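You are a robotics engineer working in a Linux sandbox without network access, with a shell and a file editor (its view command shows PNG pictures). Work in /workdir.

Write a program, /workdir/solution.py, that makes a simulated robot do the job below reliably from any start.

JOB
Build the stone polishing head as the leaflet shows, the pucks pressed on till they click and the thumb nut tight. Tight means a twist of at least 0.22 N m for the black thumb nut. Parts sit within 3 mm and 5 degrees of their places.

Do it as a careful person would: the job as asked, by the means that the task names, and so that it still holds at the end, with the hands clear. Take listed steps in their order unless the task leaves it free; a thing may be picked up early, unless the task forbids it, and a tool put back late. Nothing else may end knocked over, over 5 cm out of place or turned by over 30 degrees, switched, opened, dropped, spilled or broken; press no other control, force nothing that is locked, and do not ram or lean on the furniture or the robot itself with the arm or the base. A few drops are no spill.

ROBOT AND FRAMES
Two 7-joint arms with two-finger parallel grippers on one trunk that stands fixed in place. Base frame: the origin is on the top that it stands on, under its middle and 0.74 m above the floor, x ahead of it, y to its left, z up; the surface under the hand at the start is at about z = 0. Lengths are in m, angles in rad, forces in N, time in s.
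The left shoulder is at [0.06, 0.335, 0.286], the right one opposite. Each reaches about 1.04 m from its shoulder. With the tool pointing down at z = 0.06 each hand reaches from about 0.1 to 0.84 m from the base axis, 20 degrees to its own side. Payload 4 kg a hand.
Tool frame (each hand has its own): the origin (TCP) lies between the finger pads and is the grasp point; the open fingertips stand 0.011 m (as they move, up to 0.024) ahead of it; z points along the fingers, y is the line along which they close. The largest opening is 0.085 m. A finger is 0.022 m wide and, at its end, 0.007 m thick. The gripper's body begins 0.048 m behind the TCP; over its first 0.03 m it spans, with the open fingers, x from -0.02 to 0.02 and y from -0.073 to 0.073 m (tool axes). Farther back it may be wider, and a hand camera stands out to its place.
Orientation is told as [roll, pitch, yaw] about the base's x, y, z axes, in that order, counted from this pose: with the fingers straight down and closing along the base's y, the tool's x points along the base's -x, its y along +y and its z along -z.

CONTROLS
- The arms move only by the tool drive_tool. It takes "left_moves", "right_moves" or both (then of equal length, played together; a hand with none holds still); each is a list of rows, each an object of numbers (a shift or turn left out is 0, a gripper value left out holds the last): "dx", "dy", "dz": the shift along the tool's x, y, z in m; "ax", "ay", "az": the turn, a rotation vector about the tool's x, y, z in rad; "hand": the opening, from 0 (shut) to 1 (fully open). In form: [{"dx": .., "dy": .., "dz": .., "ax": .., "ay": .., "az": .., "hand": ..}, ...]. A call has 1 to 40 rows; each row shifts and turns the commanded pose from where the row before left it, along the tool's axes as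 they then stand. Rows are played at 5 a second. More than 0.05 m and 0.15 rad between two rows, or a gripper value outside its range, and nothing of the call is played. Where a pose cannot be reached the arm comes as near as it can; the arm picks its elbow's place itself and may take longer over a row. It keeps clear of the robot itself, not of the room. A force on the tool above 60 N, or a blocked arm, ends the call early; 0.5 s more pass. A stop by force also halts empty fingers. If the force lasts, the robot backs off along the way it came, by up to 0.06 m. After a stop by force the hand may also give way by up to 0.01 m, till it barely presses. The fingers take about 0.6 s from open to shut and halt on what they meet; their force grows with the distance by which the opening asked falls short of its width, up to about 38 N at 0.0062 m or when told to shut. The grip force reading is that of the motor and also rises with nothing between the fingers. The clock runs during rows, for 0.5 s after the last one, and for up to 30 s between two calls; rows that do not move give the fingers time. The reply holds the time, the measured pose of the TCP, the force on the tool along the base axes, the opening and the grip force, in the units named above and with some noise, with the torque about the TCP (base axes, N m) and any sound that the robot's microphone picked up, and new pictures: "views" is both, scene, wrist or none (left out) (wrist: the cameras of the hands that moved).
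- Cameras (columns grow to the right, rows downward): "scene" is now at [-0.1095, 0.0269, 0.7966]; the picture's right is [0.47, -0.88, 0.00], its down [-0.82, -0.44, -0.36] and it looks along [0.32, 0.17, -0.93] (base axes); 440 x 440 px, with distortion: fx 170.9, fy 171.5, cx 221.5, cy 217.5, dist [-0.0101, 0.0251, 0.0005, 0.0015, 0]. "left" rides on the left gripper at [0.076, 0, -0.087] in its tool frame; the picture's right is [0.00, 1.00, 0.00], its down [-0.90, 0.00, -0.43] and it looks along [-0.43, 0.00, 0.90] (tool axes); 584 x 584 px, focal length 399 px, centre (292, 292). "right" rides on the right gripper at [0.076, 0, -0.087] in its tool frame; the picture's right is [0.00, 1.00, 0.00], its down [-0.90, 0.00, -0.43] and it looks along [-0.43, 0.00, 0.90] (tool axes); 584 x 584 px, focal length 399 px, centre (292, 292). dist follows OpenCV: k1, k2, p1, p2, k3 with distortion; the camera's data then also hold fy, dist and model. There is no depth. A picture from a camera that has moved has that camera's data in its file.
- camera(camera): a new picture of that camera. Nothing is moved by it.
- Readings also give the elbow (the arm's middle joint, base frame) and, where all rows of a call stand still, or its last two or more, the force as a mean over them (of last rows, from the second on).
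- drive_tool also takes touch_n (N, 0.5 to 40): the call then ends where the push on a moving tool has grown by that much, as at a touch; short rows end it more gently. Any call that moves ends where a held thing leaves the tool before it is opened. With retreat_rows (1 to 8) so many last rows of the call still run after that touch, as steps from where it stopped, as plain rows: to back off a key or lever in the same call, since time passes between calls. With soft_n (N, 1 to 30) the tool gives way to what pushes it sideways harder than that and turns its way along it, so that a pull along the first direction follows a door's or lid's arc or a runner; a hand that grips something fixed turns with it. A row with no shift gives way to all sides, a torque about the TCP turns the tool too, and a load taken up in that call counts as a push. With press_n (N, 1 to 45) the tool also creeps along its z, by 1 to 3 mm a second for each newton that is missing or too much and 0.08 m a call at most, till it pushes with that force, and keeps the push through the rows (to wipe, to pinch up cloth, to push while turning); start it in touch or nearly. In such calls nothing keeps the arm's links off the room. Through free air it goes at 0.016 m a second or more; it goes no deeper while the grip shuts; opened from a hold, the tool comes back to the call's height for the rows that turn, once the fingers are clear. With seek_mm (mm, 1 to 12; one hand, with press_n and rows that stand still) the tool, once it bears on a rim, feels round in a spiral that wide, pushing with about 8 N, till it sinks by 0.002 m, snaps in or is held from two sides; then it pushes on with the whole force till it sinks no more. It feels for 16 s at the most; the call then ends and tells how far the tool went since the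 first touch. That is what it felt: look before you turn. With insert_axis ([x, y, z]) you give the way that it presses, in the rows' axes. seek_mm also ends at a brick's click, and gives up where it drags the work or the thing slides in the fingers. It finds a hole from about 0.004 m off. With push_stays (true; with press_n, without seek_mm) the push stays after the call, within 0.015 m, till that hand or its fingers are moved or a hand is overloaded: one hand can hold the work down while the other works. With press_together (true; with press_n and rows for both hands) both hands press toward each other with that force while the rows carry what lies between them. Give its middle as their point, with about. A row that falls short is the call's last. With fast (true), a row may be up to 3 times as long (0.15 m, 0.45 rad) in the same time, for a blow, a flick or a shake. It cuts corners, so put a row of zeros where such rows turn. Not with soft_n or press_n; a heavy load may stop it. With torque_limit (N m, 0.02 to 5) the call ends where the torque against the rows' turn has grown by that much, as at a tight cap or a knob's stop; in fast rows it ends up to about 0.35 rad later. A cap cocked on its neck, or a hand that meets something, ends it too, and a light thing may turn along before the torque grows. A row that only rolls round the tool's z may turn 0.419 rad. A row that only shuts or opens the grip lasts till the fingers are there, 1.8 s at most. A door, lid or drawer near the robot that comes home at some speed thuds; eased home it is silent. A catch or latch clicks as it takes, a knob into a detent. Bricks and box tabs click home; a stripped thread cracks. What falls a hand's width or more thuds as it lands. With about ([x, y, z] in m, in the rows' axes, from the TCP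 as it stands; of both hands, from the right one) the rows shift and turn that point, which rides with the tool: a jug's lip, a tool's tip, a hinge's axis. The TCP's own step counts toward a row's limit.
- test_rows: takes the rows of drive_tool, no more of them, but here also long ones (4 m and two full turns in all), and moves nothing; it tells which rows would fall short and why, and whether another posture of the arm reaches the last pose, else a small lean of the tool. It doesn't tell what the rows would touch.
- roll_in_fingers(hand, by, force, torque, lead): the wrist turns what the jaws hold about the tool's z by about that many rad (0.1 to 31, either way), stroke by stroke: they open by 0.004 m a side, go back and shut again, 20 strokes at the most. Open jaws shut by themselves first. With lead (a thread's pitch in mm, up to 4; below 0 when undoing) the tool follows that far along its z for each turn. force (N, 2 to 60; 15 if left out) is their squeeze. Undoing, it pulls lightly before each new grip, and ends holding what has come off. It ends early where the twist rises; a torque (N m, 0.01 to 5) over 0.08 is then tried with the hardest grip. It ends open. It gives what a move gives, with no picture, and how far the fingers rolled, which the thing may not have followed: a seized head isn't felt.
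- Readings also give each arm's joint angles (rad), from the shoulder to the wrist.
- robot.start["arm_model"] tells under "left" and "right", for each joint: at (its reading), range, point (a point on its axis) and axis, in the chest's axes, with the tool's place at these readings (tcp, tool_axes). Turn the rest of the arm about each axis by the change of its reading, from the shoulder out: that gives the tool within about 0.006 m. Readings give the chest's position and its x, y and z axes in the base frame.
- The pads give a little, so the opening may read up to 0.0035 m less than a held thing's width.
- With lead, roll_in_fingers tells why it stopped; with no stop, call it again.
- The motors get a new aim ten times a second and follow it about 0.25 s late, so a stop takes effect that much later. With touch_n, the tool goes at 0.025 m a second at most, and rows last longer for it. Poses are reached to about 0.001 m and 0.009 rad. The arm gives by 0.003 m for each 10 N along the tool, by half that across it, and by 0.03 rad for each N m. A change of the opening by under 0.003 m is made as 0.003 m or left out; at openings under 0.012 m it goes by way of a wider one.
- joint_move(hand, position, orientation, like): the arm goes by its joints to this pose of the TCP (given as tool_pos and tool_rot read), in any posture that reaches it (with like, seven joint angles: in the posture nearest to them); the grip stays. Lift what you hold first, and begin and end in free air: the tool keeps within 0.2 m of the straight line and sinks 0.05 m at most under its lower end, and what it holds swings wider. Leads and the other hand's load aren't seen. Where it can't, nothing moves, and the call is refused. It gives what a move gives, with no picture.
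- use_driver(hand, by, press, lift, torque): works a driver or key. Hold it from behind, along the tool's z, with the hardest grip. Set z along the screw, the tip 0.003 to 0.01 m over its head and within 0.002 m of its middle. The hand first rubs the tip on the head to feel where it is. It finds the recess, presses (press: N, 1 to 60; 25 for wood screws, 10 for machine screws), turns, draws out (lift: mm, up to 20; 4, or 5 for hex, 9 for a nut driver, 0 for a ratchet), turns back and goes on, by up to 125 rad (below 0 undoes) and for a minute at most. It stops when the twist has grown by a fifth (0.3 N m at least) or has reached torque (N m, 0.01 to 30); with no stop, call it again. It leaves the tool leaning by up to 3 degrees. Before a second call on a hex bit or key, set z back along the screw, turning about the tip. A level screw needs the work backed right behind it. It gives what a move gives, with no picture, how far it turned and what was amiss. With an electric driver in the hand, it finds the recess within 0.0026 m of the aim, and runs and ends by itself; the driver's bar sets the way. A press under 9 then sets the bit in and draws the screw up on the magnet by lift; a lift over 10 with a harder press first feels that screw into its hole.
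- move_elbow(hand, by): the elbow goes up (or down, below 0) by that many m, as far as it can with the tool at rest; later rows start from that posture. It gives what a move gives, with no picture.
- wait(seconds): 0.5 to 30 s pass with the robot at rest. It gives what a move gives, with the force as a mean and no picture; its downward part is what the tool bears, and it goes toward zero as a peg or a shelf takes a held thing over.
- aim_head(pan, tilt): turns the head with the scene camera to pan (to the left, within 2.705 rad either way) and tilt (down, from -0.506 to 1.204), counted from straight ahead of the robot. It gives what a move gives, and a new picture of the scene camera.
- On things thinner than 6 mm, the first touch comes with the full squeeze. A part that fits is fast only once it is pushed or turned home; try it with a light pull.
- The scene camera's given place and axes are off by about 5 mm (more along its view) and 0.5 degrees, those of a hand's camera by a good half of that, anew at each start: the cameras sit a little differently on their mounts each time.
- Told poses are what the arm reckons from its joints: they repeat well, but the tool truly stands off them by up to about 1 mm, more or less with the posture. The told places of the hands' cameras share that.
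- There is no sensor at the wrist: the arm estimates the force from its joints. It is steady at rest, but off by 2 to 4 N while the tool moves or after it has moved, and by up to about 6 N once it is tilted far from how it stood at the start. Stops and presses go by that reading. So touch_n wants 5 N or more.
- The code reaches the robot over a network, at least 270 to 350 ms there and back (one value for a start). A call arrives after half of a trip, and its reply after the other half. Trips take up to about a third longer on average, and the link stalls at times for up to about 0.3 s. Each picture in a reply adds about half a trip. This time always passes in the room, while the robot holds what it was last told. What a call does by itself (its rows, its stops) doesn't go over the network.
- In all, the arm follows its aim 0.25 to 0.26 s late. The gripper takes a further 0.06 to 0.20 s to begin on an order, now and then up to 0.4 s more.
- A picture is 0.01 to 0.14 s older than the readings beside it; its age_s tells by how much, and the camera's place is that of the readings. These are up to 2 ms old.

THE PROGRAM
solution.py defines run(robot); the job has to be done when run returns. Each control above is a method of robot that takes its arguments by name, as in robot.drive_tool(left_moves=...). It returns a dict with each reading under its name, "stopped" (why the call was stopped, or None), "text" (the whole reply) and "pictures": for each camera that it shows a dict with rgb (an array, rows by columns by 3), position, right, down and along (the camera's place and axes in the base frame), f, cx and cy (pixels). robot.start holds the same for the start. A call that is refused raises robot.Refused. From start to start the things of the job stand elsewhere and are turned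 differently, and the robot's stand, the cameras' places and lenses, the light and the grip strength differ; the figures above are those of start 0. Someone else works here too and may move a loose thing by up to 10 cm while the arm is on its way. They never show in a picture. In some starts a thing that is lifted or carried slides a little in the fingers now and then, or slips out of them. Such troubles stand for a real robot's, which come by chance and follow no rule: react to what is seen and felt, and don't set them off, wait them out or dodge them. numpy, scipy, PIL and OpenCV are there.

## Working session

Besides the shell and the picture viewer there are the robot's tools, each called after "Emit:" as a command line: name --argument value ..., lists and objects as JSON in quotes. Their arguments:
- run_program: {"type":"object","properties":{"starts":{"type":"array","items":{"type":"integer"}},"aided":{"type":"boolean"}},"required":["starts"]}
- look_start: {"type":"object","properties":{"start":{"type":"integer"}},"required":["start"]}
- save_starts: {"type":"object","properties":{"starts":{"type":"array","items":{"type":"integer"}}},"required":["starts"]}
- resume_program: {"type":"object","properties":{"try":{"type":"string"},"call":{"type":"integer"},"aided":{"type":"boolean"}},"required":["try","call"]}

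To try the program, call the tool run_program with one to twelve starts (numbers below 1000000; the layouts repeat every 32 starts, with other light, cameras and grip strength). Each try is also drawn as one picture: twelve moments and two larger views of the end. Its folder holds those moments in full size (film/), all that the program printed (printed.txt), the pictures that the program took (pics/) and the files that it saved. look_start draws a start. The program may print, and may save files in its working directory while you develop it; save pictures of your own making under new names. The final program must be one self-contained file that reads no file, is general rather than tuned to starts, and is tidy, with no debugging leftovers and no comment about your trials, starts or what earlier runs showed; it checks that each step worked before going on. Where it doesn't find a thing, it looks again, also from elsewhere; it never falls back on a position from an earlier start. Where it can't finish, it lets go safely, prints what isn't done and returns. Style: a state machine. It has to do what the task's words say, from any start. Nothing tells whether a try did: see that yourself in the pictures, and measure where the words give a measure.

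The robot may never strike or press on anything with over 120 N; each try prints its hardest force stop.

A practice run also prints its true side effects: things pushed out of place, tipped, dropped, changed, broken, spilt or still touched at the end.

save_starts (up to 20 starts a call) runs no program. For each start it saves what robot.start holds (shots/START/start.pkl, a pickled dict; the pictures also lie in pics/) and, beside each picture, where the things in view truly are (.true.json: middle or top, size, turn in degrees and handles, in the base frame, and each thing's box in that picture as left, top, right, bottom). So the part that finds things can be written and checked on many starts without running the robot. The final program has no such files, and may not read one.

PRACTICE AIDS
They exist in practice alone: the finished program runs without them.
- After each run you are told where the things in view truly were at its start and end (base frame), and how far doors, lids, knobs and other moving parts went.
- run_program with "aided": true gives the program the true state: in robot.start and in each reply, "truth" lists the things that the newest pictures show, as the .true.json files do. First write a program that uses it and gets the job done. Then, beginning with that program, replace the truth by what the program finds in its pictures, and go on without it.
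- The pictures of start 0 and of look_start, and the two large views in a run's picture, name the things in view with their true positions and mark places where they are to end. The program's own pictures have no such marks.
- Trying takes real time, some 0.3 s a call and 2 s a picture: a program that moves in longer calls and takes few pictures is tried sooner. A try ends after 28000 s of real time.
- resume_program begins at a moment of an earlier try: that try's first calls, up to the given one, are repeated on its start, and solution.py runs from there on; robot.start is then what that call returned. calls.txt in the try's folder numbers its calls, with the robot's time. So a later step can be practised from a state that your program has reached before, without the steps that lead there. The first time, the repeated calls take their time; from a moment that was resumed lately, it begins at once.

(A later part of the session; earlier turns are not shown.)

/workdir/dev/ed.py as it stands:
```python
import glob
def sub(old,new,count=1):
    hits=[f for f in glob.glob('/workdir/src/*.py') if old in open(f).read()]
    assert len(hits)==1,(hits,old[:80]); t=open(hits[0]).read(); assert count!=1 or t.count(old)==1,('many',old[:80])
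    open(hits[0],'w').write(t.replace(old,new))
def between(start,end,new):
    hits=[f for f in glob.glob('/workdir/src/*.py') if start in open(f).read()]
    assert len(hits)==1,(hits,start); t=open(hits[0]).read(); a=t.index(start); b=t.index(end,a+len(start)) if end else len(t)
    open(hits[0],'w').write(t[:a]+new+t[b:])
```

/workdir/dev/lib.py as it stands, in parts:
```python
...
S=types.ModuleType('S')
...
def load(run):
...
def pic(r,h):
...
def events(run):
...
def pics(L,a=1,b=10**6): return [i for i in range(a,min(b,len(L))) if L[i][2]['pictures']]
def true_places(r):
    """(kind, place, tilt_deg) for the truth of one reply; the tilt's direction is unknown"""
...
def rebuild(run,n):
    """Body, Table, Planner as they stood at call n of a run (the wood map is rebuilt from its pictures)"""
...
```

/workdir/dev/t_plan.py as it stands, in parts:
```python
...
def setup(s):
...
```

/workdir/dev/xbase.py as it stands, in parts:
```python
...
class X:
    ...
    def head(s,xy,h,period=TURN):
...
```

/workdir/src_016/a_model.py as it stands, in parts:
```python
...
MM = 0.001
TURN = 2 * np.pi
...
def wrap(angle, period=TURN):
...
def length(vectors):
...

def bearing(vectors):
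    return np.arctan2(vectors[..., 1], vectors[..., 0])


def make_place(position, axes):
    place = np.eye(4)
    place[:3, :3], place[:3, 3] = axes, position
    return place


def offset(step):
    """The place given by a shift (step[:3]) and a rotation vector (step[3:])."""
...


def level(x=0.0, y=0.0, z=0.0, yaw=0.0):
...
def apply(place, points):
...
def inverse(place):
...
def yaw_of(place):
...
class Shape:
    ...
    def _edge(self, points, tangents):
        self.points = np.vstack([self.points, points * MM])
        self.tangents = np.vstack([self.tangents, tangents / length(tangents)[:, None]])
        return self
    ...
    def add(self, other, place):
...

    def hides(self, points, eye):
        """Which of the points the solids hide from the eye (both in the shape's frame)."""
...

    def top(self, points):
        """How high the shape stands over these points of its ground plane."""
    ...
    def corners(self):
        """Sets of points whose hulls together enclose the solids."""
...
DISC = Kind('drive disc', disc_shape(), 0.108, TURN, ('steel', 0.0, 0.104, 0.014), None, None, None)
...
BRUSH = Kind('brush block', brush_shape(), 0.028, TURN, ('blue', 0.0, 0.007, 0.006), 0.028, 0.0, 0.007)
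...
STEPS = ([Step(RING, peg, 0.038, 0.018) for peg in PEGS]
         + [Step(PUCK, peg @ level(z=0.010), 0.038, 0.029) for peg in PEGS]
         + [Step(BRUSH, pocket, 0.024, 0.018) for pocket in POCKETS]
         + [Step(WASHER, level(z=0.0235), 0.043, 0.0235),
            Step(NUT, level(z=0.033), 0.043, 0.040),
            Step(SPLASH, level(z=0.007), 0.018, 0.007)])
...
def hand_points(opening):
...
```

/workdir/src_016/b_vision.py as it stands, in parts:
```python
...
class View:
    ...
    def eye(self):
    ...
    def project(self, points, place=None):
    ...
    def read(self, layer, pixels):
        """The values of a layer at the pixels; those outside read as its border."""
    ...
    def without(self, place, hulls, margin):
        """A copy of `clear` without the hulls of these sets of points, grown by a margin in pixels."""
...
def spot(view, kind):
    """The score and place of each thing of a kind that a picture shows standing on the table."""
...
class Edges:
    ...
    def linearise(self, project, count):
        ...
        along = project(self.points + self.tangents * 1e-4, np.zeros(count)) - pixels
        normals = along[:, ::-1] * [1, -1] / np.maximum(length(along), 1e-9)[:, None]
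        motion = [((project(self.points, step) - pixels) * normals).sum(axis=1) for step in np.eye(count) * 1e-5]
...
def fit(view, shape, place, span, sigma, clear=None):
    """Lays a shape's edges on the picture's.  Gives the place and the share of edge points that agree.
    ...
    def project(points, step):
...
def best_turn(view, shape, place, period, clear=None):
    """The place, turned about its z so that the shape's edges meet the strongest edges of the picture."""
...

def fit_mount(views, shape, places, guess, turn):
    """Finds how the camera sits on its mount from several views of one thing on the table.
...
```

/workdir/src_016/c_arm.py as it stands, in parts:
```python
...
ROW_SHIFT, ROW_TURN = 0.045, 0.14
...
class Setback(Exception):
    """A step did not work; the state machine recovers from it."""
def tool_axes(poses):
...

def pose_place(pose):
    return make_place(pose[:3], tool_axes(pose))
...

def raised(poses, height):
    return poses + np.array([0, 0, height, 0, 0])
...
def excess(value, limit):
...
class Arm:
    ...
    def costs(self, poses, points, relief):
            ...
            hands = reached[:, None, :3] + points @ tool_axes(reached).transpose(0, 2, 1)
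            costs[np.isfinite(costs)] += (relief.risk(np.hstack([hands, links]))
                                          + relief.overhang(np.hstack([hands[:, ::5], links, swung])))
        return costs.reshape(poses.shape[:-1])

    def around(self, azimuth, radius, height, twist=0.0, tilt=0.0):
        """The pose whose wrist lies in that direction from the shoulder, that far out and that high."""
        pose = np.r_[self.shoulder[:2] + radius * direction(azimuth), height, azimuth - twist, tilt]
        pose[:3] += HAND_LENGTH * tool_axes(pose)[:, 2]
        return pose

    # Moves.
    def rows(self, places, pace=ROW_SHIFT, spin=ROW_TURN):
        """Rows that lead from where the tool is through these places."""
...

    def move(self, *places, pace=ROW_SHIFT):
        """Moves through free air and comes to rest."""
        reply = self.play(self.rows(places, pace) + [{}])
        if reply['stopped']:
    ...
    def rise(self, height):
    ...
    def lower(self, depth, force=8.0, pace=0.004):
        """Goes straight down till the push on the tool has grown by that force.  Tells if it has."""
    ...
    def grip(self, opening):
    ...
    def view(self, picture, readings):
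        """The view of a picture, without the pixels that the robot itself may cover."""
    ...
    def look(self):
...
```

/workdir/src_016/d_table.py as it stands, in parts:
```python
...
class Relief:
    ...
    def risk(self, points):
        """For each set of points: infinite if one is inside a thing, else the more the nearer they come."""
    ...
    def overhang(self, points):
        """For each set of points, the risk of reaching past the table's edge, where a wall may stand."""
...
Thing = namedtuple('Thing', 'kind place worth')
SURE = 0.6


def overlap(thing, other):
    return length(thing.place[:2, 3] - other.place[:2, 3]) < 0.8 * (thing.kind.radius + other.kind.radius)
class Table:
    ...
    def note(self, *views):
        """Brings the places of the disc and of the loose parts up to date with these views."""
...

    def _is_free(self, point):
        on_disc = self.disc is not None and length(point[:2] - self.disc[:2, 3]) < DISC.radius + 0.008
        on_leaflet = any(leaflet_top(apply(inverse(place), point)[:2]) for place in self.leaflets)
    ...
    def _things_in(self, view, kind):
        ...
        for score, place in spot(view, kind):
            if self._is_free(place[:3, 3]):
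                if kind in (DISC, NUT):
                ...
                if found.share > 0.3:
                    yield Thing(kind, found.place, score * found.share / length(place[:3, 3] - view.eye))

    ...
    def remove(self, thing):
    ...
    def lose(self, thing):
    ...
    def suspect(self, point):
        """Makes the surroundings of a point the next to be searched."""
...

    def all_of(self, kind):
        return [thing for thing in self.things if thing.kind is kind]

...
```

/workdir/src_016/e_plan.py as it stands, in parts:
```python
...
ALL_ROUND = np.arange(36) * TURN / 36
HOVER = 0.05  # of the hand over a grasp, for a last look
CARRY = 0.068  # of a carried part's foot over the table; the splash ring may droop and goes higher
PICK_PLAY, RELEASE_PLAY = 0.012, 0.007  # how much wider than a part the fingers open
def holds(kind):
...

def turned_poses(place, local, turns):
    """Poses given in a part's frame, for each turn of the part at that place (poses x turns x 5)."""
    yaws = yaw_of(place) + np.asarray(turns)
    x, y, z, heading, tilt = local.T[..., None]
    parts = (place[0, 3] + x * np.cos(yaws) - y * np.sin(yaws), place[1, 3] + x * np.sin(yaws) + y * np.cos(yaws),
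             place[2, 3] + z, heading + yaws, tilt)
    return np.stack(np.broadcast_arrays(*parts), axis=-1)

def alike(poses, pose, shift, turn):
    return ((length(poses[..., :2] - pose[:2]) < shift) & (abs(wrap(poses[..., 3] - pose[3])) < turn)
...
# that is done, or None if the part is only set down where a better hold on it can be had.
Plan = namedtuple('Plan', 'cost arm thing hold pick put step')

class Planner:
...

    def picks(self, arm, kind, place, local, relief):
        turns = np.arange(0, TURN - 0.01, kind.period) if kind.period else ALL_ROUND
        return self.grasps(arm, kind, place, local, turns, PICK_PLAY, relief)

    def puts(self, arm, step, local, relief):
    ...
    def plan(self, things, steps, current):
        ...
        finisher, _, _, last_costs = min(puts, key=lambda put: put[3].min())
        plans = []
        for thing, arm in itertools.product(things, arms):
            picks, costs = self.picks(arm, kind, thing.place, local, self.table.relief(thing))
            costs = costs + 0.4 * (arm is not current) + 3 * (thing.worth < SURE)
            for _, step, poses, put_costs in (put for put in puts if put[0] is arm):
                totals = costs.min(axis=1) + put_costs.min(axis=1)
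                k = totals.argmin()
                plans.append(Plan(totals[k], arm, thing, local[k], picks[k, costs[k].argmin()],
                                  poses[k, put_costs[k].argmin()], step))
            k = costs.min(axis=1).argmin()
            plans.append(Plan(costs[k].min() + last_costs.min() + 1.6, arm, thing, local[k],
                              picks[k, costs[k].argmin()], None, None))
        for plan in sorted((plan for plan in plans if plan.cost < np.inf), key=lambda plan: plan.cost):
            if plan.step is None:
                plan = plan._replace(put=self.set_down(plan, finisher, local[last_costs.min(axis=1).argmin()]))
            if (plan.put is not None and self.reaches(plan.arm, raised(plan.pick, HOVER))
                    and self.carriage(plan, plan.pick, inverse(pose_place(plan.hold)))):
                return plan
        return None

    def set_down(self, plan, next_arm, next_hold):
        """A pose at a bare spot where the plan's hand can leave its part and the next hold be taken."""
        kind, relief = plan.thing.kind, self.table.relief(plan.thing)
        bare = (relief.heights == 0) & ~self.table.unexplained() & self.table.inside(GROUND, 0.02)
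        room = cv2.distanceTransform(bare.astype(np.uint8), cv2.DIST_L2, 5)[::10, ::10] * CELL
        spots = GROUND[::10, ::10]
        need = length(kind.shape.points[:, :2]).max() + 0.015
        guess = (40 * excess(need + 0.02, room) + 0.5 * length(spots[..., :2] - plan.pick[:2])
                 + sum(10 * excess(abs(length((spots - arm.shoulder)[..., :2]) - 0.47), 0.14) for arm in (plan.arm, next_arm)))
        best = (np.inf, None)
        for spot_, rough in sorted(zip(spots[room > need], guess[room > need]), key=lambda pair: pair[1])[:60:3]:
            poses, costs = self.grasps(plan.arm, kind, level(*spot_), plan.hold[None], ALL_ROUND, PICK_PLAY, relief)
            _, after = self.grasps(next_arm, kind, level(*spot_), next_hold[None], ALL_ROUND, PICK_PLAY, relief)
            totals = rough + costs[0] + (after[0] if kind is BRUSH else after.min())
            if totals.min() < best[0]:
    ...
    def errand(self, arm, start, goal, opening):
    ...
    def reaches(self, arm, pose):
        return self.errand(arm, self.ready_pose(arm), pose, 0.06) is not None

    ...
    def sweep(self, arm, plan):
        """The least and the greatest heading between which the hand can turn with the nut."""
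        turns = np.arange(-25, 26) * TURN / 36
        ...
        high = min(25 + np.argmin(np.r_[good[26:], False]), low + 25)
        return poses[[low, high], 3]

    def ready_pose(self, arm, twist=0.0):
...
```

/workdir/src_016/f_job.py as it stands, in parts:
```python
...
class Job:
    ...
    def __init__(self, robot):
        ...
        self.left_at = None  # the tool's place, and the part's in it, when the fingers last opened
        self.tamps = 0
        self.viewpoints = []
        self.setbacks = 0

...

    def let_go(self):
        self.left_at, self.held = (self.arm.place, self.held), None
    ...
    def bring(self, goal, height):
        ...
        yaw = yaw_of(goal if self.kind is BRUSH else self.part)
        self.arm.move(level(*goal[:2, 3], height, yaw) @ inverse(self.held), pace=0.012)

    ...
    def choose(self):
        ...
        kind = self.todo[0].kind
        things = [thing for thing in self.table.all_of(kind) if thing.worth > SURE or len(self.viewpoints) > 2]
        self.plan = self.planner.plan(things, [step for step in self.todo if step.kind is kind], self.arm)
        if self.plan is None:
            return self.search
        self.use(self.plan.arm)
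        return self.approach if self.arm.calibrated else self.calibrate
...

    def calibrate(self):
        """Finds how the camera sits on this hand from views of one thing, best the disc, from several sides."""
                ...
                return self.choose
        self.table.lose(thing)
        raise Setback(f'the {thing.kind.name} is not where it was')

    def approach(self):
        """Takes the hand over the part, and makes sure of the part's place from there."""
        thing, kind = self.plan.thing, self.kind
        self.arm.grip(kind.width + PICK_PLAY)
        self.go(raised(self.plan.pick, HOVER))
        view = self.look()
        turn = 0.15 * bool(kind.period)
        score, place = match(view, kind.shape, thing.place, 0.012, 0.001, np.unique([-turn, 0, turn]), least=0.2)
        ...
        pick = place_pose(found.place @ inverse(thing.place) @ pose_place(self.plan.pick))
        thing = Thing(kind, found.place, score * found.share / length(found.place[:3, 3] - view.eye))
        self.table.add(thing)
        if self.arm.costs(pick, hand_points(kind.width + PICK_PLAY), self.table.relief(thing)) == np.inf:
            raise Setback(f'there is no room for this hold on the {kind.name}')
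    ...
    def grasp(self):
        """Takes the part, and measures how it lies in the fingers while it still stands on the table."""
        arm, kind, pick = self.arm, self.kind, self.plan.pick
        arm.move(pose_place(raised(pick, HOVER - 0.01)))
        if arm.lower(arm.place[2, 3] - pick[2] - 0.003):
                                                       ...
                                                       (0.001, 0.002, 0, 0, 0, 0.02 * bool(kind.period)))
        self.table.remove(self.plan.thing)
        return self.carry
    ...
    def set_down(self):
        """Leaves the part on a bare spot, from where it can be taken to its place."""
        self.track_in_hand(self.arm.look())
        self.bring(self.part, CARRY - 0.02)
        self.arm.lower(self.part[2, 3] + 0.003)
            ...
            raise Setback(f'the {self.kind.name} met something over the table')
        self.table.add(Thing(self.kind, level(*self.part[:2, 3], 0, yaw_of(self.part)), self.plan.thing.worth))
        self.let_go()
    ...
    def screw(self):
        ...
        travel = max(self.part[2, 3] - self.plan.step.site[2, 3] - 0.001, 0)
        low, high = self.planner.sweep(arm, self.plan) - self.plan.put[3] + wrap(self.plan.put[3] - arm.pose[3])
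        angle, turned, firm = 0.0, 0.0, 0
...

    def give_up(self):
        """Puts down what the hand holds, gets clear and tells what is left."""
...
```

View /workdir/dev/m.png

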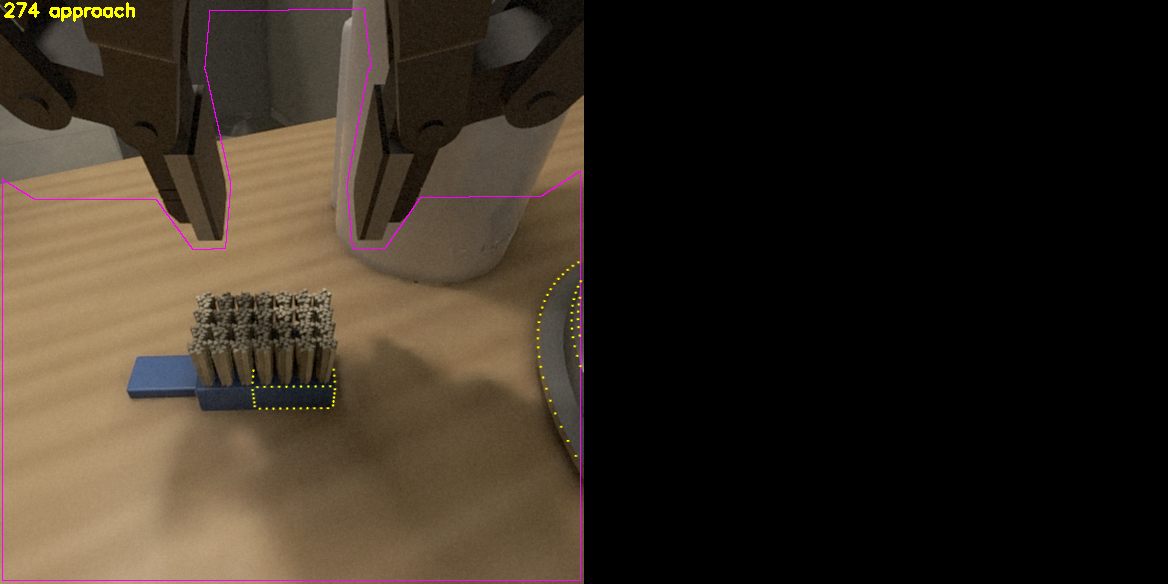

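```bash
cd /workdir/dev; cat > sight.py <<'EOF'
from lib import *
from multiprocessing import Pool
def one(run):
    L=load(run);E=events(run);ST=[e for e in E if e[0]=='state'];out=[];cur={}
    b,tb,P,d=rebuild(run,ST[1][1]+1); n=0
    alltrue=[(k,p) for k,p,_ in true_places(L[0][2])]
    for i in pics(L):
        st=[e for e in ST if e[1]<=i][-1]
        if st[2] not in('survey','search','approach'): continue
        n+=1
        if n>26: break
        r=L[i][2];h=list(r['pictures'])[0];a=b.arms[h=='right'];a.mount=st[3]['mounts'][h];a.calibrated=bool(np.any(a.mount)); v=a.view(pic(r,h),r)
        T=[(k,p) for k,p,_ in true_places(r)]+alltrue
        for kind in S.PARTS:
            turn=0.1*bool(kind.period)
            for score,place in S.spot(v,kind):
                if not tb._is_free(place[:3,3]): continue
                if kind is S.NUT: place=S.best_turn(v,kind.shape,place,kind.period)
                f=S.fit(v,kind.shape,place,(0.004,0.004,0,0,0,turn),(0.005,0.005,0,0,0,turn))
                c=[(S.length(p[:2,3]-f.place[:2,3]),abs(S.wrap(S.yaw_of(p)-S.yaw_of(f.place))) if kind is S.BRUSH else 0) for k,p in T if k is kind] or [(9,0)]
                e,y=min(c)
                out.append((run,i,st[2],kind.name,score,f.share,S.length(place[:3,3]-v.eye),e,y,f.place[:2,3]))
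    return out
if __name__=='__main__':
    with Pool(2) as p: R=sum(p.map(one,sys.argv[1:]),[])
    pickle.dump(R,open('sight.pkl','wb'))
EOF
time python3 sight.py 14:0 14:11 14:2 14:27 16:11 16:21 16:28 16:6; cat > t1.py <<'EOF'
import pickle,numpy as np
R=pickle.load(open('sight.pkl','rb'))
for k in sorted({r[3] for r in R}):
    Q=[r for r in R if r[3]==k and r[5]>0.3]
    good=[r for r in Q if r[7]<0.012 and r[8]<0.2]; bad=[r for r in Q if not(r[7]<0.012 and r[8]<0.2)]
    print(k,len(good),'score*share pct',np.percentile([r[4]*r[5] for r in good],[0,5,25,50]).round(2),'score',np.percentile([r[4] for r in good],[0,5,25,50]).round(2),'bad',len(bad))
    for r in sorted(bad,key=lambda r:-r[4]*r[5]/r[6])[:9]: print('   ',r[0],r[1],r[2],'sc %.2f sh %.2f d %.2f worth %.2f err %.3f yaw %.1f'%(r[4],r[5],r[6],r[4]*r[5]/r[6],r[7],r[8]),r[9].round(2))
print([(r[1],r[4:9]) for r in R if r[0]=='16:6' and r[3]=='brush block' and np.hypot(*(r[9]-[.11,.21]))<.04])
EOF
python3 t1.py
```

```text
brush block 139 score*share pct [0.16 0.34 0.49 0.57] score [0.41 0.53 0.75 0.78] bad 20
    16:6 196 approach sc 0.59 sh 0.89 d 0.24 worth 2.14 err 0.016 yaw 1.6 [0.11 0.23]
    16:11 9 survey sc 0.75 sh 0.72 d 0.68 worth 0.80 err 0.010 yaw 1.4 [0.31 0.24]
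    16:6 11 survey sc 0.81 sh 0.76 d 0.80 worth 0.78 err 0.013 yaw 0.0 [0.41 0.35]
    14:0 165 search sc 0.41 sh 0.52 d 0.50 worth 0.42 err 0.272 yaw 0.7 [ 0.37 -0.36]
    16:11 7 survey sc 0.43 sh 0.49 d 0.50 worth 0.42 err 0.180 yaw 2.9 [ 0.33 -0.05]
    16:11 7 survey sc 0.44 sh 0.46 d 0.50 worth 0.40 err 0.240 yaw 1.8 [ 0.28 -0.11]
    14:11 7 survey sc 0.47 sh 0.42 d 0.50 worth 0.40 err 0.240 yaw 1.8 [ 0.28 -0.11]
    16:28 9 survey sc 0.43 sh 0.41 d 0.51 worth 0.34 err 0.470 yaw 0.1 [ 0.33 -0.11]
    16:6 9 survey sc 0.44 sh 0.37 d 0.50 worth 0.33 err 0.317 yaw 2.4 [ 0.32 -0.19]
cushion ring 127 score*share pct [0.21 0.7  0.76 0.81] score [0.55 0.8  0.87 0.92] bad 1
    16:28 14 survey sc 0.57 sh 0.55 d 0.63 worth 0.50 err 0.012 yaw 0.0 [0.16 0.51]
puck 149 score*share pct [0.3  0.44 0.58 0.67] score [0.42 0.69 0.85 0.94] bad 62
    16:21 221 search sc 0.95 sh 0.40 d 0.56 worth 0.68 err 0.303 yaw 0.0 [ 0.18 -0.25]
    16:28 12 survey sc 0.81 sh 0.37 d 0.55 worth 0.55 err 0.222 yaw 0.0 [0.22 0.05]
    14:0 139 search sc 0.52 sh 0.41 d 0.40 worth 0.53 err 0.486 yaw 0.0 [ 0.22 -0.5 ]
    16:28 14 survey sc 0.68 sh 0.42 d 0.56 worth 0.51 err 0.227 yaw 0.0 [0.21 0.04]
    14:11 12 survey sc 0.78 sh 0.38 d 0.58 worth 0.50 err 0.144 yaw 0.0 [ 0.17 -0.  ]
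    16:11 12 survey sc 0.78 sh 0.35 d 0.58 worth 0.47 err 0.143 yaw 0.0 [ 0.17 -0.  ]
    14:0 159 search sc 0.58 sh 0.47 d 0.59 worth 0.46 err 0.481 yaw 0.0 [ 0.23 -0.49]
    14:0 12 survey sc 0.78 sh 0.31 d 0.53 worth 0.46 err 0.345 yaw 0.0 [ 0.22 -0.36]
    14:27 12 survey sc 0.79 sh 0.32 d 0.57 worth 0.44 err 0.169 yaw 0.0 [ 0.22 -0.46]
splash ring 14 score*share pct [0.38 0.44 0.49 0.69] score [0.6  0.64 0.77 0.88] bad 2
    16:21 16 survey sc 0.62 sh 0.36 d 0.80 worth 0.28 err 0.030 yaw 0.0 [0.18 0.72]
    14:2 11 survey sc 0.45 sh 0.38 d 0.73 worth 0.24 err 0.036 yaw 0.0 [0.72 0.1 ]
thumb nut 35 score*share pct [0.37 0.38 0.52 0.59] score [0.42 0.45 0.61 0.8 ] bad 0
washer 34 score*share pct [0.32 0.43 0.69 0.83] score [0.69 0.78 0.98 1.  ] bad 9
    16:6 18 survey sc 0.60 sh 0.35 d 0.62 worth 0.34 err 0.699 yaw 0.0 [0.3  0.57]
    14:2 5 survey sc 0.55 sh 0.40 d 0.66 worth 0.33 err 0.614 yaw 0.0 [0.66 0.08]
    14:27 18 survey sc 0.54 sh 0.42 d 0.80 worth 0.28 err 0.564 yaw 0.0 [0.45 0.35]
    14:2 11 survey sc 0.68 sh 0.34 d 0.82 worth 0.28 err 0.705 yaw 0.0 [0.74 0.24]
    14:2 11 survey sc 0.53 sh 0.35 d 0.67 worth 0.27 err 0.596 yaw 0.0 [0.64 0.07]
    16:6 16 survey sc 0.62 sh 0.32 d 0.77 worth 0.26 err 0.874 yaw 0.0 [0.36 0.73]
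    14:0 9 survey sc 0.49 sh 0.34 d 0.70 worth 0.24 err 0.814 yaw 0.0 [0.25 0.61]
    16:6 16 survey sc 0.45 sh 0.33 d 0.67 worth 0.22 err 0.746 yaw 0.0 [0.38 0.59]
    14:2 18 survey sc 0.51 sh 0.30 d 0.72 worth 0.22 err 0.778 yaw 0.0 [0.82 0.2 ]
[(11, (np.float64(0.6666665982906053), np.float64(0.5625), np.float64(0.7266688844459778), np.float64(0.008648362129667105), np.float64(0.028359490338503157))), (12, (np.float64(0.8125), np.float64(0.5871559633027523), np.float64(0.5391483398530922), np.float64(0.0014488494011378728), np.float64(0.03334785593153189))), (14, (np.float64(0.7738095238095238), np.float64(0.7064220183486238), np.float64(0.5841320404795862), np.float64(0.0024833411648580296), np.float64(0.051507325666331205))), (16, (np.float64(0.8421052631578947), np.float64(0.7391304347826086), np.float64(0.5683515982304579), np.float64(0.001925573589820537), np.float64(0.03553858003560384))), (196, (np.float64(0.5874125052569922), np.float64(0.8888888888888888), np.float64(0.2435209700979446), np.float64(0.015772936235933663), np.float64(1.591084108480377))), (274, (np.float64(0.8666666666666667), np.float64(0.7241379310344828), np.float64(0.15753208922399975), np.float64(0.0015911129742494125), np.float64(0.006879470061210036))), (294, (np.float64(0.875), np.float64(0.6612903225806451), np.float64(0.42822606694769266), np.float64(0.0018333614237864208), np.float64(0.021856575059196803))), (299, (np.float64(0.8088888888888889), np.float64(0.7735849056603774), np.float64(0.18062615313910804), np.float64(0.001408316325404801), np.float64(0.003913679312631757)))]
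real	0m39.394s
user	1m9.629s
sys	0m0.652s
```

```bash
cd /workdir/dev; cat > e1.py <<'EOF'
from ed import *
# shapes: contains / faces
between("    def hides(self, points, eye):", "    def top(self, points):", '''    def contains(self, points):
        inside = np.zeros(points.shape[:-1], bool)
        for into, is_round, low, high in self.solids:
            local = apply(into, points)
            if is_round:
                local = np.stack([length(local[..., :2]), local[..., 2]], axis=-1)
            inside |= ((local > low + 0.1 * MM) & (local < high - 0.1 * MM)).all(axis=-1)
        return inside

    def hides(self, points, eye):
        """Which of the points the solids hide from the eye (both in the shape's frame)."""
        steps = np.r_[0.8, 1.5, np.arange(2.5, 62, 2.5)] * MM
        return self.contains(points[:, None] + unit(eye - points)[:, None] * steps[:, None]).any(axis=1)

    def faces(self):
        """Points just under the outside of the solids, as far as the edges reach, and the normals there."""
        low, high = self.points.min(axis=0), self.points.max(axis=0)
        ticks = [np.arange(a - 3.2 * MM, b + 4 * MM, 1.5 * MM) for a, b in zip(low, high)]
        grid = np.stack(np.meshgrid(*ticks, indexing='ij'), axis=-1)
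        inside = self.contains(grid)
        outer = inside & ~ndimage.binary_erosion(inside) & (grid[..., 2] < high[2])
        slopes = np.stack(np.gradient(ndimage.gaussian_filter(inside.astype(float), 1)), axis=-1)
        return grid[outer], -unit(slopes[outer])

''')
sub('''def bearing(vectors):''','''def unit(vectors):
    return vectors / np.maximum(length(vectors), 1e-12)[..., None]


def bearing(vectors):''')
sub("np.vstack([self.tangents, tangents / length(tangents)[:, None]])","np.vstack([self.tangents, unit(tangents)])")
sub("normals = along[:, ::-1] * [1, -1] / np.maximum(length(along), 1e-9)[:, None]","normals = unit(along[:, ::-1] * [1, -1])")
between("def make_place(position, axes):","def offset(step):",'''def make_place(position, axes):
    place = np.tile(np.eye(4), np.shape(axes)[:-2] + (1, 1))
    place[..., :3, :3], place[..., :3, 3] = axes, position
    return place


''')
between("def pose_place(pose):","def raised(poses, height):",'''def pose_place(poses):
    return make_place(poses[..., :3], tool_axes(poses))


def place_pose(places):
    """The nearest poses to these places; the line along which the fingers close is level in a pose."""
    heading, tilt = wrap(bearing(places[..., :3, 1]) + TURN / 4), np.arctan2(-places[..., 2, 0], -places[..., 2, 2])
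    return np.concatenate([places[..., :3, 3], np.stack([heading, tilt], axis=-1)], axis=-1)


''')
# shoulder clearance
sub('''            costs[np.isfinite(costs)] += (relief.risk(np.hstack([hands, links]))
                                          + relief.overhang(np.hstack([hands[:, ::5], links, swung])))
        return costs.reshape(poses.shape[:-1])
''','''            costs[np.isfinite(costs)] += (
                relief.risk(np.hstack([hands, links])) + relief.overhang(np.hstack([hands[:, ::5], links, swung]))
                + sum(arm.crowding(hands if arm is self else np.hstack([hands, links])) for arm in self.body.arms))
        return costs.reshape(poses.shape[:-1])

    def crowding(self, points):
        """For each set of points, the risk of meeting this arm's shoulder."""
        gaps = np.where(points[..., 2] > 0.15, length(points[..., :2] - self.shoulder[:2]), 1).min(axis=-1)
        return np.where(gaps < 0.084, np.inf, 30 * excess(0.105, gaps))
''')
sub('''    def move(self, *places, pace=ROW_SHIFT):
        """Moves through free air and comes to rest."""
        reply = self.play(self.rows(places, pace) + [{}])''','''    def move(self, *places, pace=ROW_SHIFT, **options):
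        """Moves through free air and comes to rest."""
        reply = self.play(self.rows(places, pace) + [{}], **options)''')
# astray search
sub('''def fit_mount(views, shape, places, guess, turn):''','''def find_astray(views, kind, centre, known):
    """Searches all places and leans near a point for a part whose colour the known things do not account for.

    known holds (shape, place) pairs.  Gives the share by which the views agree, and the place.
    """
    random = np.random.default_rng(0)
    points, normals = kind.shape.faces()
    layers, seeds = [], []
    for view in views:
        clear = np.all([view.clear] + [view.without(place, shape.corners(), 3) for shape, place in known], axis=0)
        layer = np.where(view.colours[kind.patch[0]], clear, -1.0 * view.clear)
        layers.append(cv2.GaussianBlur(layer, (0, 0), 1.0))
        seeds.append(np.r_[centre[:2], 0] + random.uniform((-0.2, -0.2, 0), (0.2, 0.2, 0.08), (60000, 3)))
    seeds = np.vstack(seeds)
    votes = sum(view.read(layer, view.project(seeds)) for view, layer in zip(views, layers))
    seeds = seeds[np.argsort(-votes)[:200]]

    def agreement(places, count):
        chosen = random.choice(len(points), min(count, len(points)), replace=False)
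        axes = places[:, :3, :3].transpose(0, 2, 1)
        spots, facing = places[:, None, :3, 3] + points[chosen] @ axes, normals[chosen] @ axes
        areas = [excess((facing * unit(view.eye - spots)).sum(axis=-1), 0) for view in views]
        values = [view.read(layer, view.project(spots)) for view, layer in zip(views, layers)]
        return (np.multiply(areas, values).mean(axis=(0, 2)) - (spots[..., 2] < -0.002).mean(axis=1),
                np.mean(areas, axis=(0, 2)))

    def scatter(count, lean, yaw):
        turns = Rotation.from_rotvec(random.normal(size=(count, 3)) * (lean, lean, 0))
        return (turns * Rotation.from_rotvec(random.normal(size=(count, 3)) * (0, 0, yaw))).as_matrix()

    axes = scatter(8000, 0.6, 9)
    places = make_place(random.choice(seeds, 8000) - (axes @ random.choice(points, 8000)[..., None])[..., 0], axes)
    middle = level(*points.mean(axis=0))
    for spread in np.geomspace(0.01, 0.0004, 24):
        best = places[np.argsort(-agreement(places, 150)[0])[:int(20 + 12000 * spread)]]
        turn = spread / max(kind.radius, 0.025)
        steps = make_place(random.normal(size=(1000, 3)) * spread / 2, scatter(1000, turn, turn))
        places = np.vstack([best, random.choice(best, 1000) @ middle @ steps @ inverse(middle)])
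    scores, areas = agreement(best, 2000)
    place = best[scores.argmax()]
    if place[2, 2] < 0 and kind is not BRUSH:  # Its outline is the same both ways up.
        place = place @ middle @ offset([0, 0, 0, np.pi, 0, 0]) @ inverse(middle)
    return (scores / areas)[scores.argmax()], place


def fit_mount(views, shape, places, guess, turn):''')
# table
sub("SURE = 0.6","SURE = 0.33")
sub("yield Thing(kind, found.place, score * found.share / length(place[:3, 3] - view.eye))","yield sighting(view, kind, score, found)")
sub("def overlap(thing, other):",'''def sighting(view, kind, score, found):
    return Thing(kind, found.place, score * found.share ** 2 / length(found.place[:3, 3] - view.eye))


def overlap(thing, other):''')
sub("thing = Thing(kind, found.place, score * found.share / length(found.place[:3, 3] - view.eye))","thing = sighting(view, kind, score, found)")
sub('''    def _is_free(self, point):
        on_disc = self.disc is not None and length(point[:2] - self.disc[:2, 3]) < DISC.radius + 0.008''','''    def _is_free(self, point, radius):
        on_disc = self.disc is not None and length(point[:2] - self.disc[:2, 3]) < DISC.radius + 0.8 * radius''')
sub("if self._is_free(place[:3, 3]):","if self._is_free(place[:3, 3], kind.radius):")
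sub('''    def all_of(self, kind):
        return [thing for thing in self.things if thing.kind is kind]''','''    def all_of(self, kind):
        return [thing for thing in self.things if thing.kind is kind and thing.worth > SURE]''')
# planner
between("def turned_poses(place, local, turns):","def alike(",'''def turned_poses(place, local, turns):
    """Poses given in a part's frame, for each turn of the part at that place (poses x turns x 5)."""
    return place_pose(np.array([place @ level(yaw=turn) for turn in turns]) @ pose_place(local)[:, None])


''')
sub('''    def picks(self, arm, kind, place, local, relief):
        turns = np.arange(0, TURN - 0.01, kind.period) if kind.period else ALL_ROUND
        return self.grasps(arm, kind, place, local, turns, PICK_PLAY, relief)
''','''    def picks(self, arm, thing, local, play, relief):
        """The plans, as yet without an end, that begin with one of these holds on a thing."""
        turns = np.arange(0, TURN - 0.01, thing.kind.period) if thing.kind.period else ALL_ROUND
        poses, costs = self.grasps(arm, thing.kind, thing.place, local, turns, play, relief)
        askew = abs(tool_axes(poses)[..., 1] @ thing.place[:3, 2])
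        costs += np.where(askew < 0.17, 6 * askew, np.inf)
        return [(k, Plan(costs[k, turn], arm, thing, local[k], play, poses[k, turn], None, None))
                for k, turn in np.argwhere(costs < np.inf)]
''')
sub("Plan = namedtuple('Plan', 'cost arm thing hold pick put step')","Plan = namedtuple('Plan', 'cost arm thing hold play pick put step')")
between("        plans = []\n        for thing, arm in itertools.product(things, arms):","    def set_down(self, plan, next_arm, next_hold):",'''        plans = []
        for thing, arm in itertools.product(things, arms):
            for k, plan in self.picks(arm, thing, local, PICK_PLAY, self.table.relief(thing)):
                cost = plan.cost + 0.4 * (arm is not current)
                plans.append(plan._replace(cost=cost + last_costs.min() + 1.6))
                plans += [plan._replace(cost=cost + costs[k].min(), put=poses[k, costs[k].argmin()], step=step)
                          for putter, step, poses, costs in puts if putter is arm]
        return self.cheapest(plans, finisher, local[last_costs.min(axis=1).argmin()])

    def rescue(self, thing, current):
        """The cheapest way to take a part that leans or lies on something to a bare spot, or None."""
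        relief, plans = self.table.relief(), []
        for arm, play, lift in itertools.product(self.table.arms, (PICK_PLAY, RELEASE_PLAY), (0.001, 0.003, 0.005)):
            extra = 0.4 * (arm is not current) + 100 * (lift - play)
            plans += [plan._replace(cost=plan.cost + extra)
                      for _, plan in self.picks(arm, thing, raised(holds(thing.kind), lift), play, relief)]
        return self.cheapest(plans, current, holds(thing.kind)[0])

    def cheapest(self, plans, next_arm, next_hold):
        """The cheapest of these plans for which there is a way to the part, and a way on with it."""
        barred = []
        for plan in sorted((plan for plan in plans if plan.cost < np.inf), key=lambda plan: plan.cost):
            if any(plan.arm is other.arm and (unreached or plan.step is other.step)
                   and alike(plan.pick, other.pick, 0.03, 0.7) for other, unreached in barred):
                continue
            reached = self.reaches(plan.arm, raised(plan.pick, HOVER))
            if reached and plan.step is None:
                plan = plan._replace(put=self.set_down(plan, next_arm, next_hold))
            if reached and plan.put is not None and self.carriage(plan, plan.pick, inverse(pose_place(plan.hold))):
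                return plan
            barred.append((plan, not reached))
        return None

''')
sub("self.errand(arm, self.ready_pose(arm), pose, 0.06)","self.errand(arm, self.ready_pose(arm), pose, 0.07)")
sub('''        """The least and the greatest heading between which the hand can turn with the nut."""''','''        """How far the hand can turn with the nut either way from its pose at the stud."""''')
sub("        return poses[[low, high], 3]\n","        return turns[[low, high]]\n")
sub("self.planner.sweep(arm, self.plan) - self.plan.put[3] + wrap(","self.planner.sweep(arm, self.plan) + wrap(")
# job
sub("        self.tamps = 0\n        self.viewpoints = []\n","        self.lost_at = None  # the point near which a part has gone missing\n        self.tamps = 0\n        self.viewpoints = []\n")
sub("self.arm.move(level(*goal[:2, 3], height, yaw) @ inverse(self.held), pace=0.012)","self.arm.move(level(*goal[:2, 3], height, yaw) @ inverse(self.held), pace=0.012, touch_n=10)")
sub('''        things = [thing for thing in self.table.all_of(kind) if thing.worth > SURE or len(self.viewpoints) > 2]
        self.plan = self.planner.plan(things, [step for step in self.todo if step.kind is kind], self.arm)
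        if self.plan is None:
            return self.search
''','''        steps = [step for step in self.todo if step.kind is kind]
        self.plan = self.planner.plan(self.table.all_of(kind), steps, self.arm)
        if self.plan is None:
            return self.search if self.lost_at is None else self.retrieve
''')
sub('''    def calibrate(self):''','''    def retrieve(self):
        """Looks from several sides for a part that has gone missing; it may lean or lie on something."""
        kind, point, table = self.todo[0].kind, self.lost_at, self.table
        count, views, self.lost_at = len(table.all_of(kind)), [], None
        for pose in self.planner.studies(self.arm, Thing(DISC, level(*point[:2], 0.04), 0)):
            self.go(pose)
            views.append(self.look())
            if len(table.all_of(kind)) > count:
                return self.choose
        if len(views) < 2 or table.disc is None:
            return self.choose
        known = [(step.kind, table.disc @ step.site) for step in STEPS if all(step is not left for left in self.todo)]
        known += [(thing.kind, thing.place) for thing in table.things if thing.worth > SURE]
        share, place = find_astray(views, kind, point,
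                                   [(other.shape, at) for other, at in known if other.patch[0] == kind.patch[0]])
        print('   astray', kind.name, round(share, 2), place[:3, 3].round(3), round(np.degrees(np.arccos(place[2, 2]))))  # DEBUG
        self.plan = self.planner.rescue(Thing(kind, place, 1.0), self.arm) if share > 0.3 else None
        return self.choose if self.plan is None else self.salvage

    def salvage(self):
        """Takes a part from where it leans or lies on something, to set it down level."""
        self.lost_at = self.plan.thing.place[:3, 3]
        self.use(self.plan.arm)
        self.arm.grip(self.kind.width + self.plan.play)
        self.go(raised(self.plan.pick, HOVER))
        self.pick_up()
        self.lost_at = None
        return self.carry

    def calibrate(self):''')
sub('''        self.arm.grip(kind.width + PICK_PLAY)
        self.go(raised(self.plan.pick, HOVER))
        view = self.look()
''','''        self.arm.grip(kind.width + self.plan.play)
        self.go(raised(self.plan.pick, HOVER))
        view = self.look()
        if kind is BRUSH and any(overlap(thing, other) and abs(wrap(yaw_of(other.place) - yaw_of(thing.place))) > 0.3
                                 for other in self.table.all_of(kind)):
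            raise Setback(f'the {kind.name} lies otherwise than it seemed')
''')
sub('''            self.table.lose(thing)
            self.table.note(view)
''','''            self.table.lose(thing)
            self.table.note(view)
            self.lost_at = thing.place[:3, 3]
''')
sub("self.arm.costs(pick, hand_points(kind.width + PICK_PLAY), self.table.relief(thing))","self.arm.costs(pick, hand_points(kind.width + self.plan.play), self.table.relief(thing))")
between('''        arm, kind, pick = self.arm, self.kind, self.plan.pick
        arm.move(pose_place(raised(pick, HOVER - 0.01)))''',"        self.table.remove(self.plan.thing)",'''        self.pick_up()
        self.held, self.held_share = self.find_in_hand(self.arm.look(), (0.002, 0.002, 0, 0, 0, 0),
                                                       (0.001, 0.002, 0, 0, 0, 0.02 * bool(self.kind.period)))
''')
sub('''    def let_go(self):''','''    def pick_up(self):
        """From over a part, goes down to it and takes hold of it."""
        arm, pick = self.arm, self.plan.pick
        arm.move(pose_place(raised(pick, HOVER - 0.01)))
        if arm.lower(arm.place[2, 3] - pick[2] - 0.003):
            raise Setback(f'the fingers met something on the way to the {self.kind.name}')
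        arm.move(pose_place(pick))
        self.take_hold()
        self.held = inverse(arm.place) @ pose_place(pick) @ inverse(pose_place(self.plan.hold))

    def let_go(self):''')
between('''        self.track_in_hand(self.arm.look())
        self.bring(self.part, CARRY - 0.02)''',"        self.table.add(Thing(self.kind, level(",'''        self.arm.lower(self.part[2, 3] + 0.003, pace=0.005)
        self.check_grip()
''')
between("        plan = self.plan\n        if self.held is not None and self.has_grip():","    def give_up(self):",'''        plan, dropped = self.plan, self.held is not None
        if dropped and self.has_grip():
            return self.put_back
        if dropped:
            self.lost_at, self.held = self.part[:3, 3], None
            self.table.suspect(self.lost_at)
        elif plan is not None:
            self.planner.failed.append((self.arm, plan.pick))
        self.arm.grip(self.arm.opening + 0.006)
        self.arm.rise(max(CARRY + 0.06 - self.arm.place[2, 3], 0))
        return self.retrieve if dropped or plan is not None and plan.thing.place[2, 3] else self.choose

    def put_back(self):
        """Picks a bare spot for a part that cannot go on as planned, best the one that it came from."""
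        plan = self.plan
        if length(self.arm.place[:2, 3] - plan.pick[:2]) < 0.01 and not plan.thing.place[2, 3]:
            self.planner.failed.append((self.arm, plan.pick))
            return self.set_down
        self.planner.failed.append((self.arm, plan.put))
        spot = None if plan.step else self.planner.set_down(plan, self.arm, plan.hold)
        self.plan = plan._replace(put=plan.pick if spot is None else spot, step=None)
        return self.carry

''')
EOF
python3 e1.py && cat > t1.py <<'EOF'
from lib import *
import time
b,tb,P,d=rebuild('16:21',166)
tb.things=[t._replace(worth=t.worth*.55) for t in tb.things]
t0=time.time(); p=P.plan(tb.all_of(S.PUCK),[s for k,s in enumerate(S.STEPS) if k in d['todo'] and s.kind is S.PUCK],None)
print(p.cost,p.arm.name,p.pick,p.put,p.step is None,time.time()-t0)
for k in S.PARTS: p,n=k.shape.faces(); print(k.name,len(p),p.min(0),p.max(0),p.mean(0))
EOF
python3 t1.py; (python3 t_plan.py 0 1 4 5 6 19 > o1.txt &  python3 t_plan.py 2 9 22 23 26 27 > o2.txt; wait; cat o1.txt o2.txt)
```

```text
0 cR0.4 cR0.1 cR0.3t0.1 pR0.0 pR0.0 pR0.0 bR0.3 bR0.5 bL2.3t0.1 wL1.1 tL0.7t0.1 sL0.3 5s
1 cL0.4 cL0.1 cL>3.1t0.5 cL0.2 pL0.0 pL0.0 pL0.3t0.1 bL0.4 bL0.6t0.1 bR>2.4t0.1 bL0.7 wL>3.8t0.5 wL0.9 tL0.6 sL0.2 6s
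4 cL0.4 cL0.5t0.1 cR1.1t-0.2 pR0.4t-0.1 pL0.4 pL>3.3t0.5 pL0.4t0.1 bL0.3 bL0.4 bL0.5t0.1 wL1.0 tL0.2 sL0.2 6s
5 cR0.4 cR0.0 cR0.1 pR0.0 pL1.4t0.2 FAIL puck 4s
6 cL0.6t0.1 cL1.0t0.2 cR1.9t0.2 pL0.5 pL0.9t0.2 pR2.0t0.2 bR0.4 bL1.2t0.1 bL4.7t0.5 wL1.9t0.2 tL1.6t0.2 sL0.4 7s
19 cL0.6t0.1 cL1.6t0.3 cL>2.8t0.4 cL0.0 pL0.0 pL0.4t0.1 pL0.8t0.2 bL0.2 bL0.5 bL>3.8t0.6 bL0.6t0.1 wL1.1t0.1 tL0.2 sL0.2 5s
2 cR0.4 cR0.2t0.1 cR1.3t0.1 pR0.0 pR0.0 pR0.0 bR0.2 bR0.3 bR0.5 wR1.5t-0.1 tR0.2 sL0.6 8s
9 cR0.4 cR0.5t-0.1 cR1.6t0.1 pR0.0 pR0.0 pL>2.9t0.4 FAIL puck 8s
22 cR0.4 cR0.3t0.1 cR0.3t-0.1 pR0.0 pR0.0 pL0.4 bL0.3 bL0.6t0.1 bR1.0 wR0.9 tL0.7 sL0.2 6s
23 cL0.4 cL0.8t0.2 cL>3.2t0.5 cL0.2 pL0.0 pL0.2 pL1.7t0.3 bL0.3 bL0.4 bL0.5 wL1.1t0.1 tL0.2 sL0.2 5s
26 cL0.4 cR0.4 cL>3.4t0.5 cL0.0 pL0.0 pL0.0 pR>3.0t0.4 pR0.0 bR0.3 bR0.3 bL>9.7t0.5 bL0.2 wL1.9t0.2 tL0.5 sL0.3 9s
27 cR0.4 cR0.1 cR>1.7 cR>1.7 cR>1.7 cR>1.7 cR>1.7 cR>1.7 cR>1.7 cR>1.7 cR>1.7 cR>1.7 cR>1.7 cR>1.7 cR>1.7 cR>1.7 cR>1.7 cR>1.7 cR>1.7 cR>1.7 cR>1.7 cR>1.7 cR>1.7 cR>1.7 cR>1.7 cR>1.7 cR>1.7 cR>1.7 cR>1.7 cR>1.7 54sTraceback (most recent call last):
  File "/workdir/dev/t1.py", line 6, in <module>
    print(p.cost,p.arm.name,p.pick,p.put,p.step is None,time.time()-t0)
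          ^^^^^^
AttributeError: 'NoneType' object has no attribute 'cost'
```

```bash
cd /workdir/dev; cat > t1.py <<'EOF'
from lib import *
from t_plan import setup
def spy(P):
    oc=P.carriage; orr=P.reaches; osd=P.set_down
    def c(plan,start,held):
        r=oc(plan,start,held); print(' carriage',plan.arm.name,'setdown' if plan.step is None else 'put',round(plan.cost,2),plan.pick,plan.put,r is not None); return r
    def rr(arm,pose):
        r=orr(arm,pose)
        if not r: print(' unreached',arm.name,pose)
        return r
    P.carriage=c;P.reaches=rr
if __name__=='__main__':
  b,tb,P,d=rebuild('16:21',166); spy(P)
  p=P.plan(tb.all_of(S.PUCK)[-1:],[s for k,s in enumerate(S.STEPS) if k in d['todo'] and s.kind is S.PUCK],None)
  for s,n0 in((5,5),(9,6),(27,2)):
    b,tb=setup(s); P=S.Planner(tb); todo=list(S.STEPS); cur=None
    for n in range(n0+1):
        if n==n0: spy(P); print(s,[t.place[:2,3] for t in tb.all_of(todo[0].kind)],tb.disc[:2,3])
        k=todo[0].kind; pl=P.plan(tb.all_of(k),[x for x in todo if x.kind is k],cur)
        if pl is None: break
        cur=pl.arm; tb.remove(pl.thing); held=S.inverse(S.pose_place(pl.hold))
        if pl.step is None: tb.things.append(S.Thing(k,S.pose_place(pl.put)@held,3))
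        else: todo=[x for x in todo if x is not pl.step]; tb.head.add(k.shape,pl.step.site)
EOF
python3 t1.py | cut -c1-200
```

```text
 unreached right [-0.04    0.3234  0.0769 -2.9671  0.44  ]
 unreached left [-0.0419  0.3211  0.0768 -2.618   0.58  ]
 unreached left [-0.0419  0.3268  0.0768  2.618   0.58  ]
5 [array([0.034, 0.234])] [0.51 0.05]
 unreached left [ 0.0317  0.2303  0.0769 -2.1293  0.51  ]
 unreached left [ 0.0357  0.2286  0.0768 -1.2566  0.58  ]
 unreached right [ 0.0349  0.2311  0.0769 -1.2566  0.44  ]
9 [array([-0.125,  0.05 ])] [0.429 0.229]
 unreached left [-0.125   0.05    0.0742 -2.618   0.    ]
 unreached left [-0.125   0.05    0.0742 -1.2217  0.    ]
 unreached left [-0.125   0.05    0.0742  2.7925  0.    ]
 unreached left [-0.125   0.05    0.0742  1.9199 -0.    ]
 unreached left [-0.1249  0.05    0.0752  0.3491  0.1   ]
 unreached right [-0.1251  0.0499  0.0752  0.6981 -0.1   ]
 unreached right [-0.1252  0.0501  0.076   2.618   0.2   ]
 unreached right [-0.1252  0.0499  0.076  -2.7925  0.2   ]
 unreached right [-0.125   0.0499  0.0752  1.7453 -0.1   ]
 unreached right [-0.1251  0.0498  0.076  -1.9199  0.2   ]
 unreached left [-0.1261  0.0487  0.0768 -2.2689  0.37  ]
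 unreached right [-0.1252  0.05    0.076  -0.1745 -0.2   ]
 unreached left [-0.1267  0.05    0.0768 -3.1416  0.37  ]
 unreached left [-0.1253  0.0501  0.0765 -0.3491 -0.29  ]
 unreached left [-0.1261  0.0513  0.0768  2.2689  0.37  ]
 unreached right [-0.1278  0.0549  0.0768  2.0944  0.58  ]
 unreached right [-0.1306  0.051   0.0768  2.9671  0.58  ]
 unreached right [-0.1283  0.0472  0.0769  0.6981 -0.51  ]
 unreached right [-0.1293  0.0464  0.0768 -2.4435  0.58  ]
 unreached right [-0.1306  0.051   0.0768 -0.1745 -0.58  ]
27 [array([ 0.471, -0.095])] [0.183 0.15 ]
 carriage right put 0.07 [ 0.471  -0.095   0.024   0.4363 -0.    ] [ 0.1534  0.2134  0.042   0.4363 -0.    ] False
 carriage right put 0.12 [ 0.471 -0.095  0.024  1.309 -0.   ] [ 0.1534  0.2134  0.042   0.4363 -0.    ] False
 carriage right put 0.14 [ 0.471  -0.095   0.024  -0.4363 -0.    ] [ 0.1534  0.2134  0.042   0.4363 -0.    ] False
 carriage right put 0.29 [ 0.471  -0.095   0.024   2.1817 -0.    ] [ 0.1534  0.2134  0.042   0.4363 -0.    ] False
 carriage right put 0.33 [ 0.471 -0.095  0.024 -1.309 -0.   ] [ 0.1534  0.2134  0.042   0.4363 -0.    ] False
 carriage right put 1.2 [ 0.4706 -0.095   0.0258  3.0543  0.2   ] [0.1538 0.2137 0.0438 0.6109 0.2   ] False
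 carriage right setdown 1.67 [ 0.471  -0.095   0.024   0.4363 -0.    ] [ 0.475  -0.1     0.024   0.5236 -0.    ] True
```

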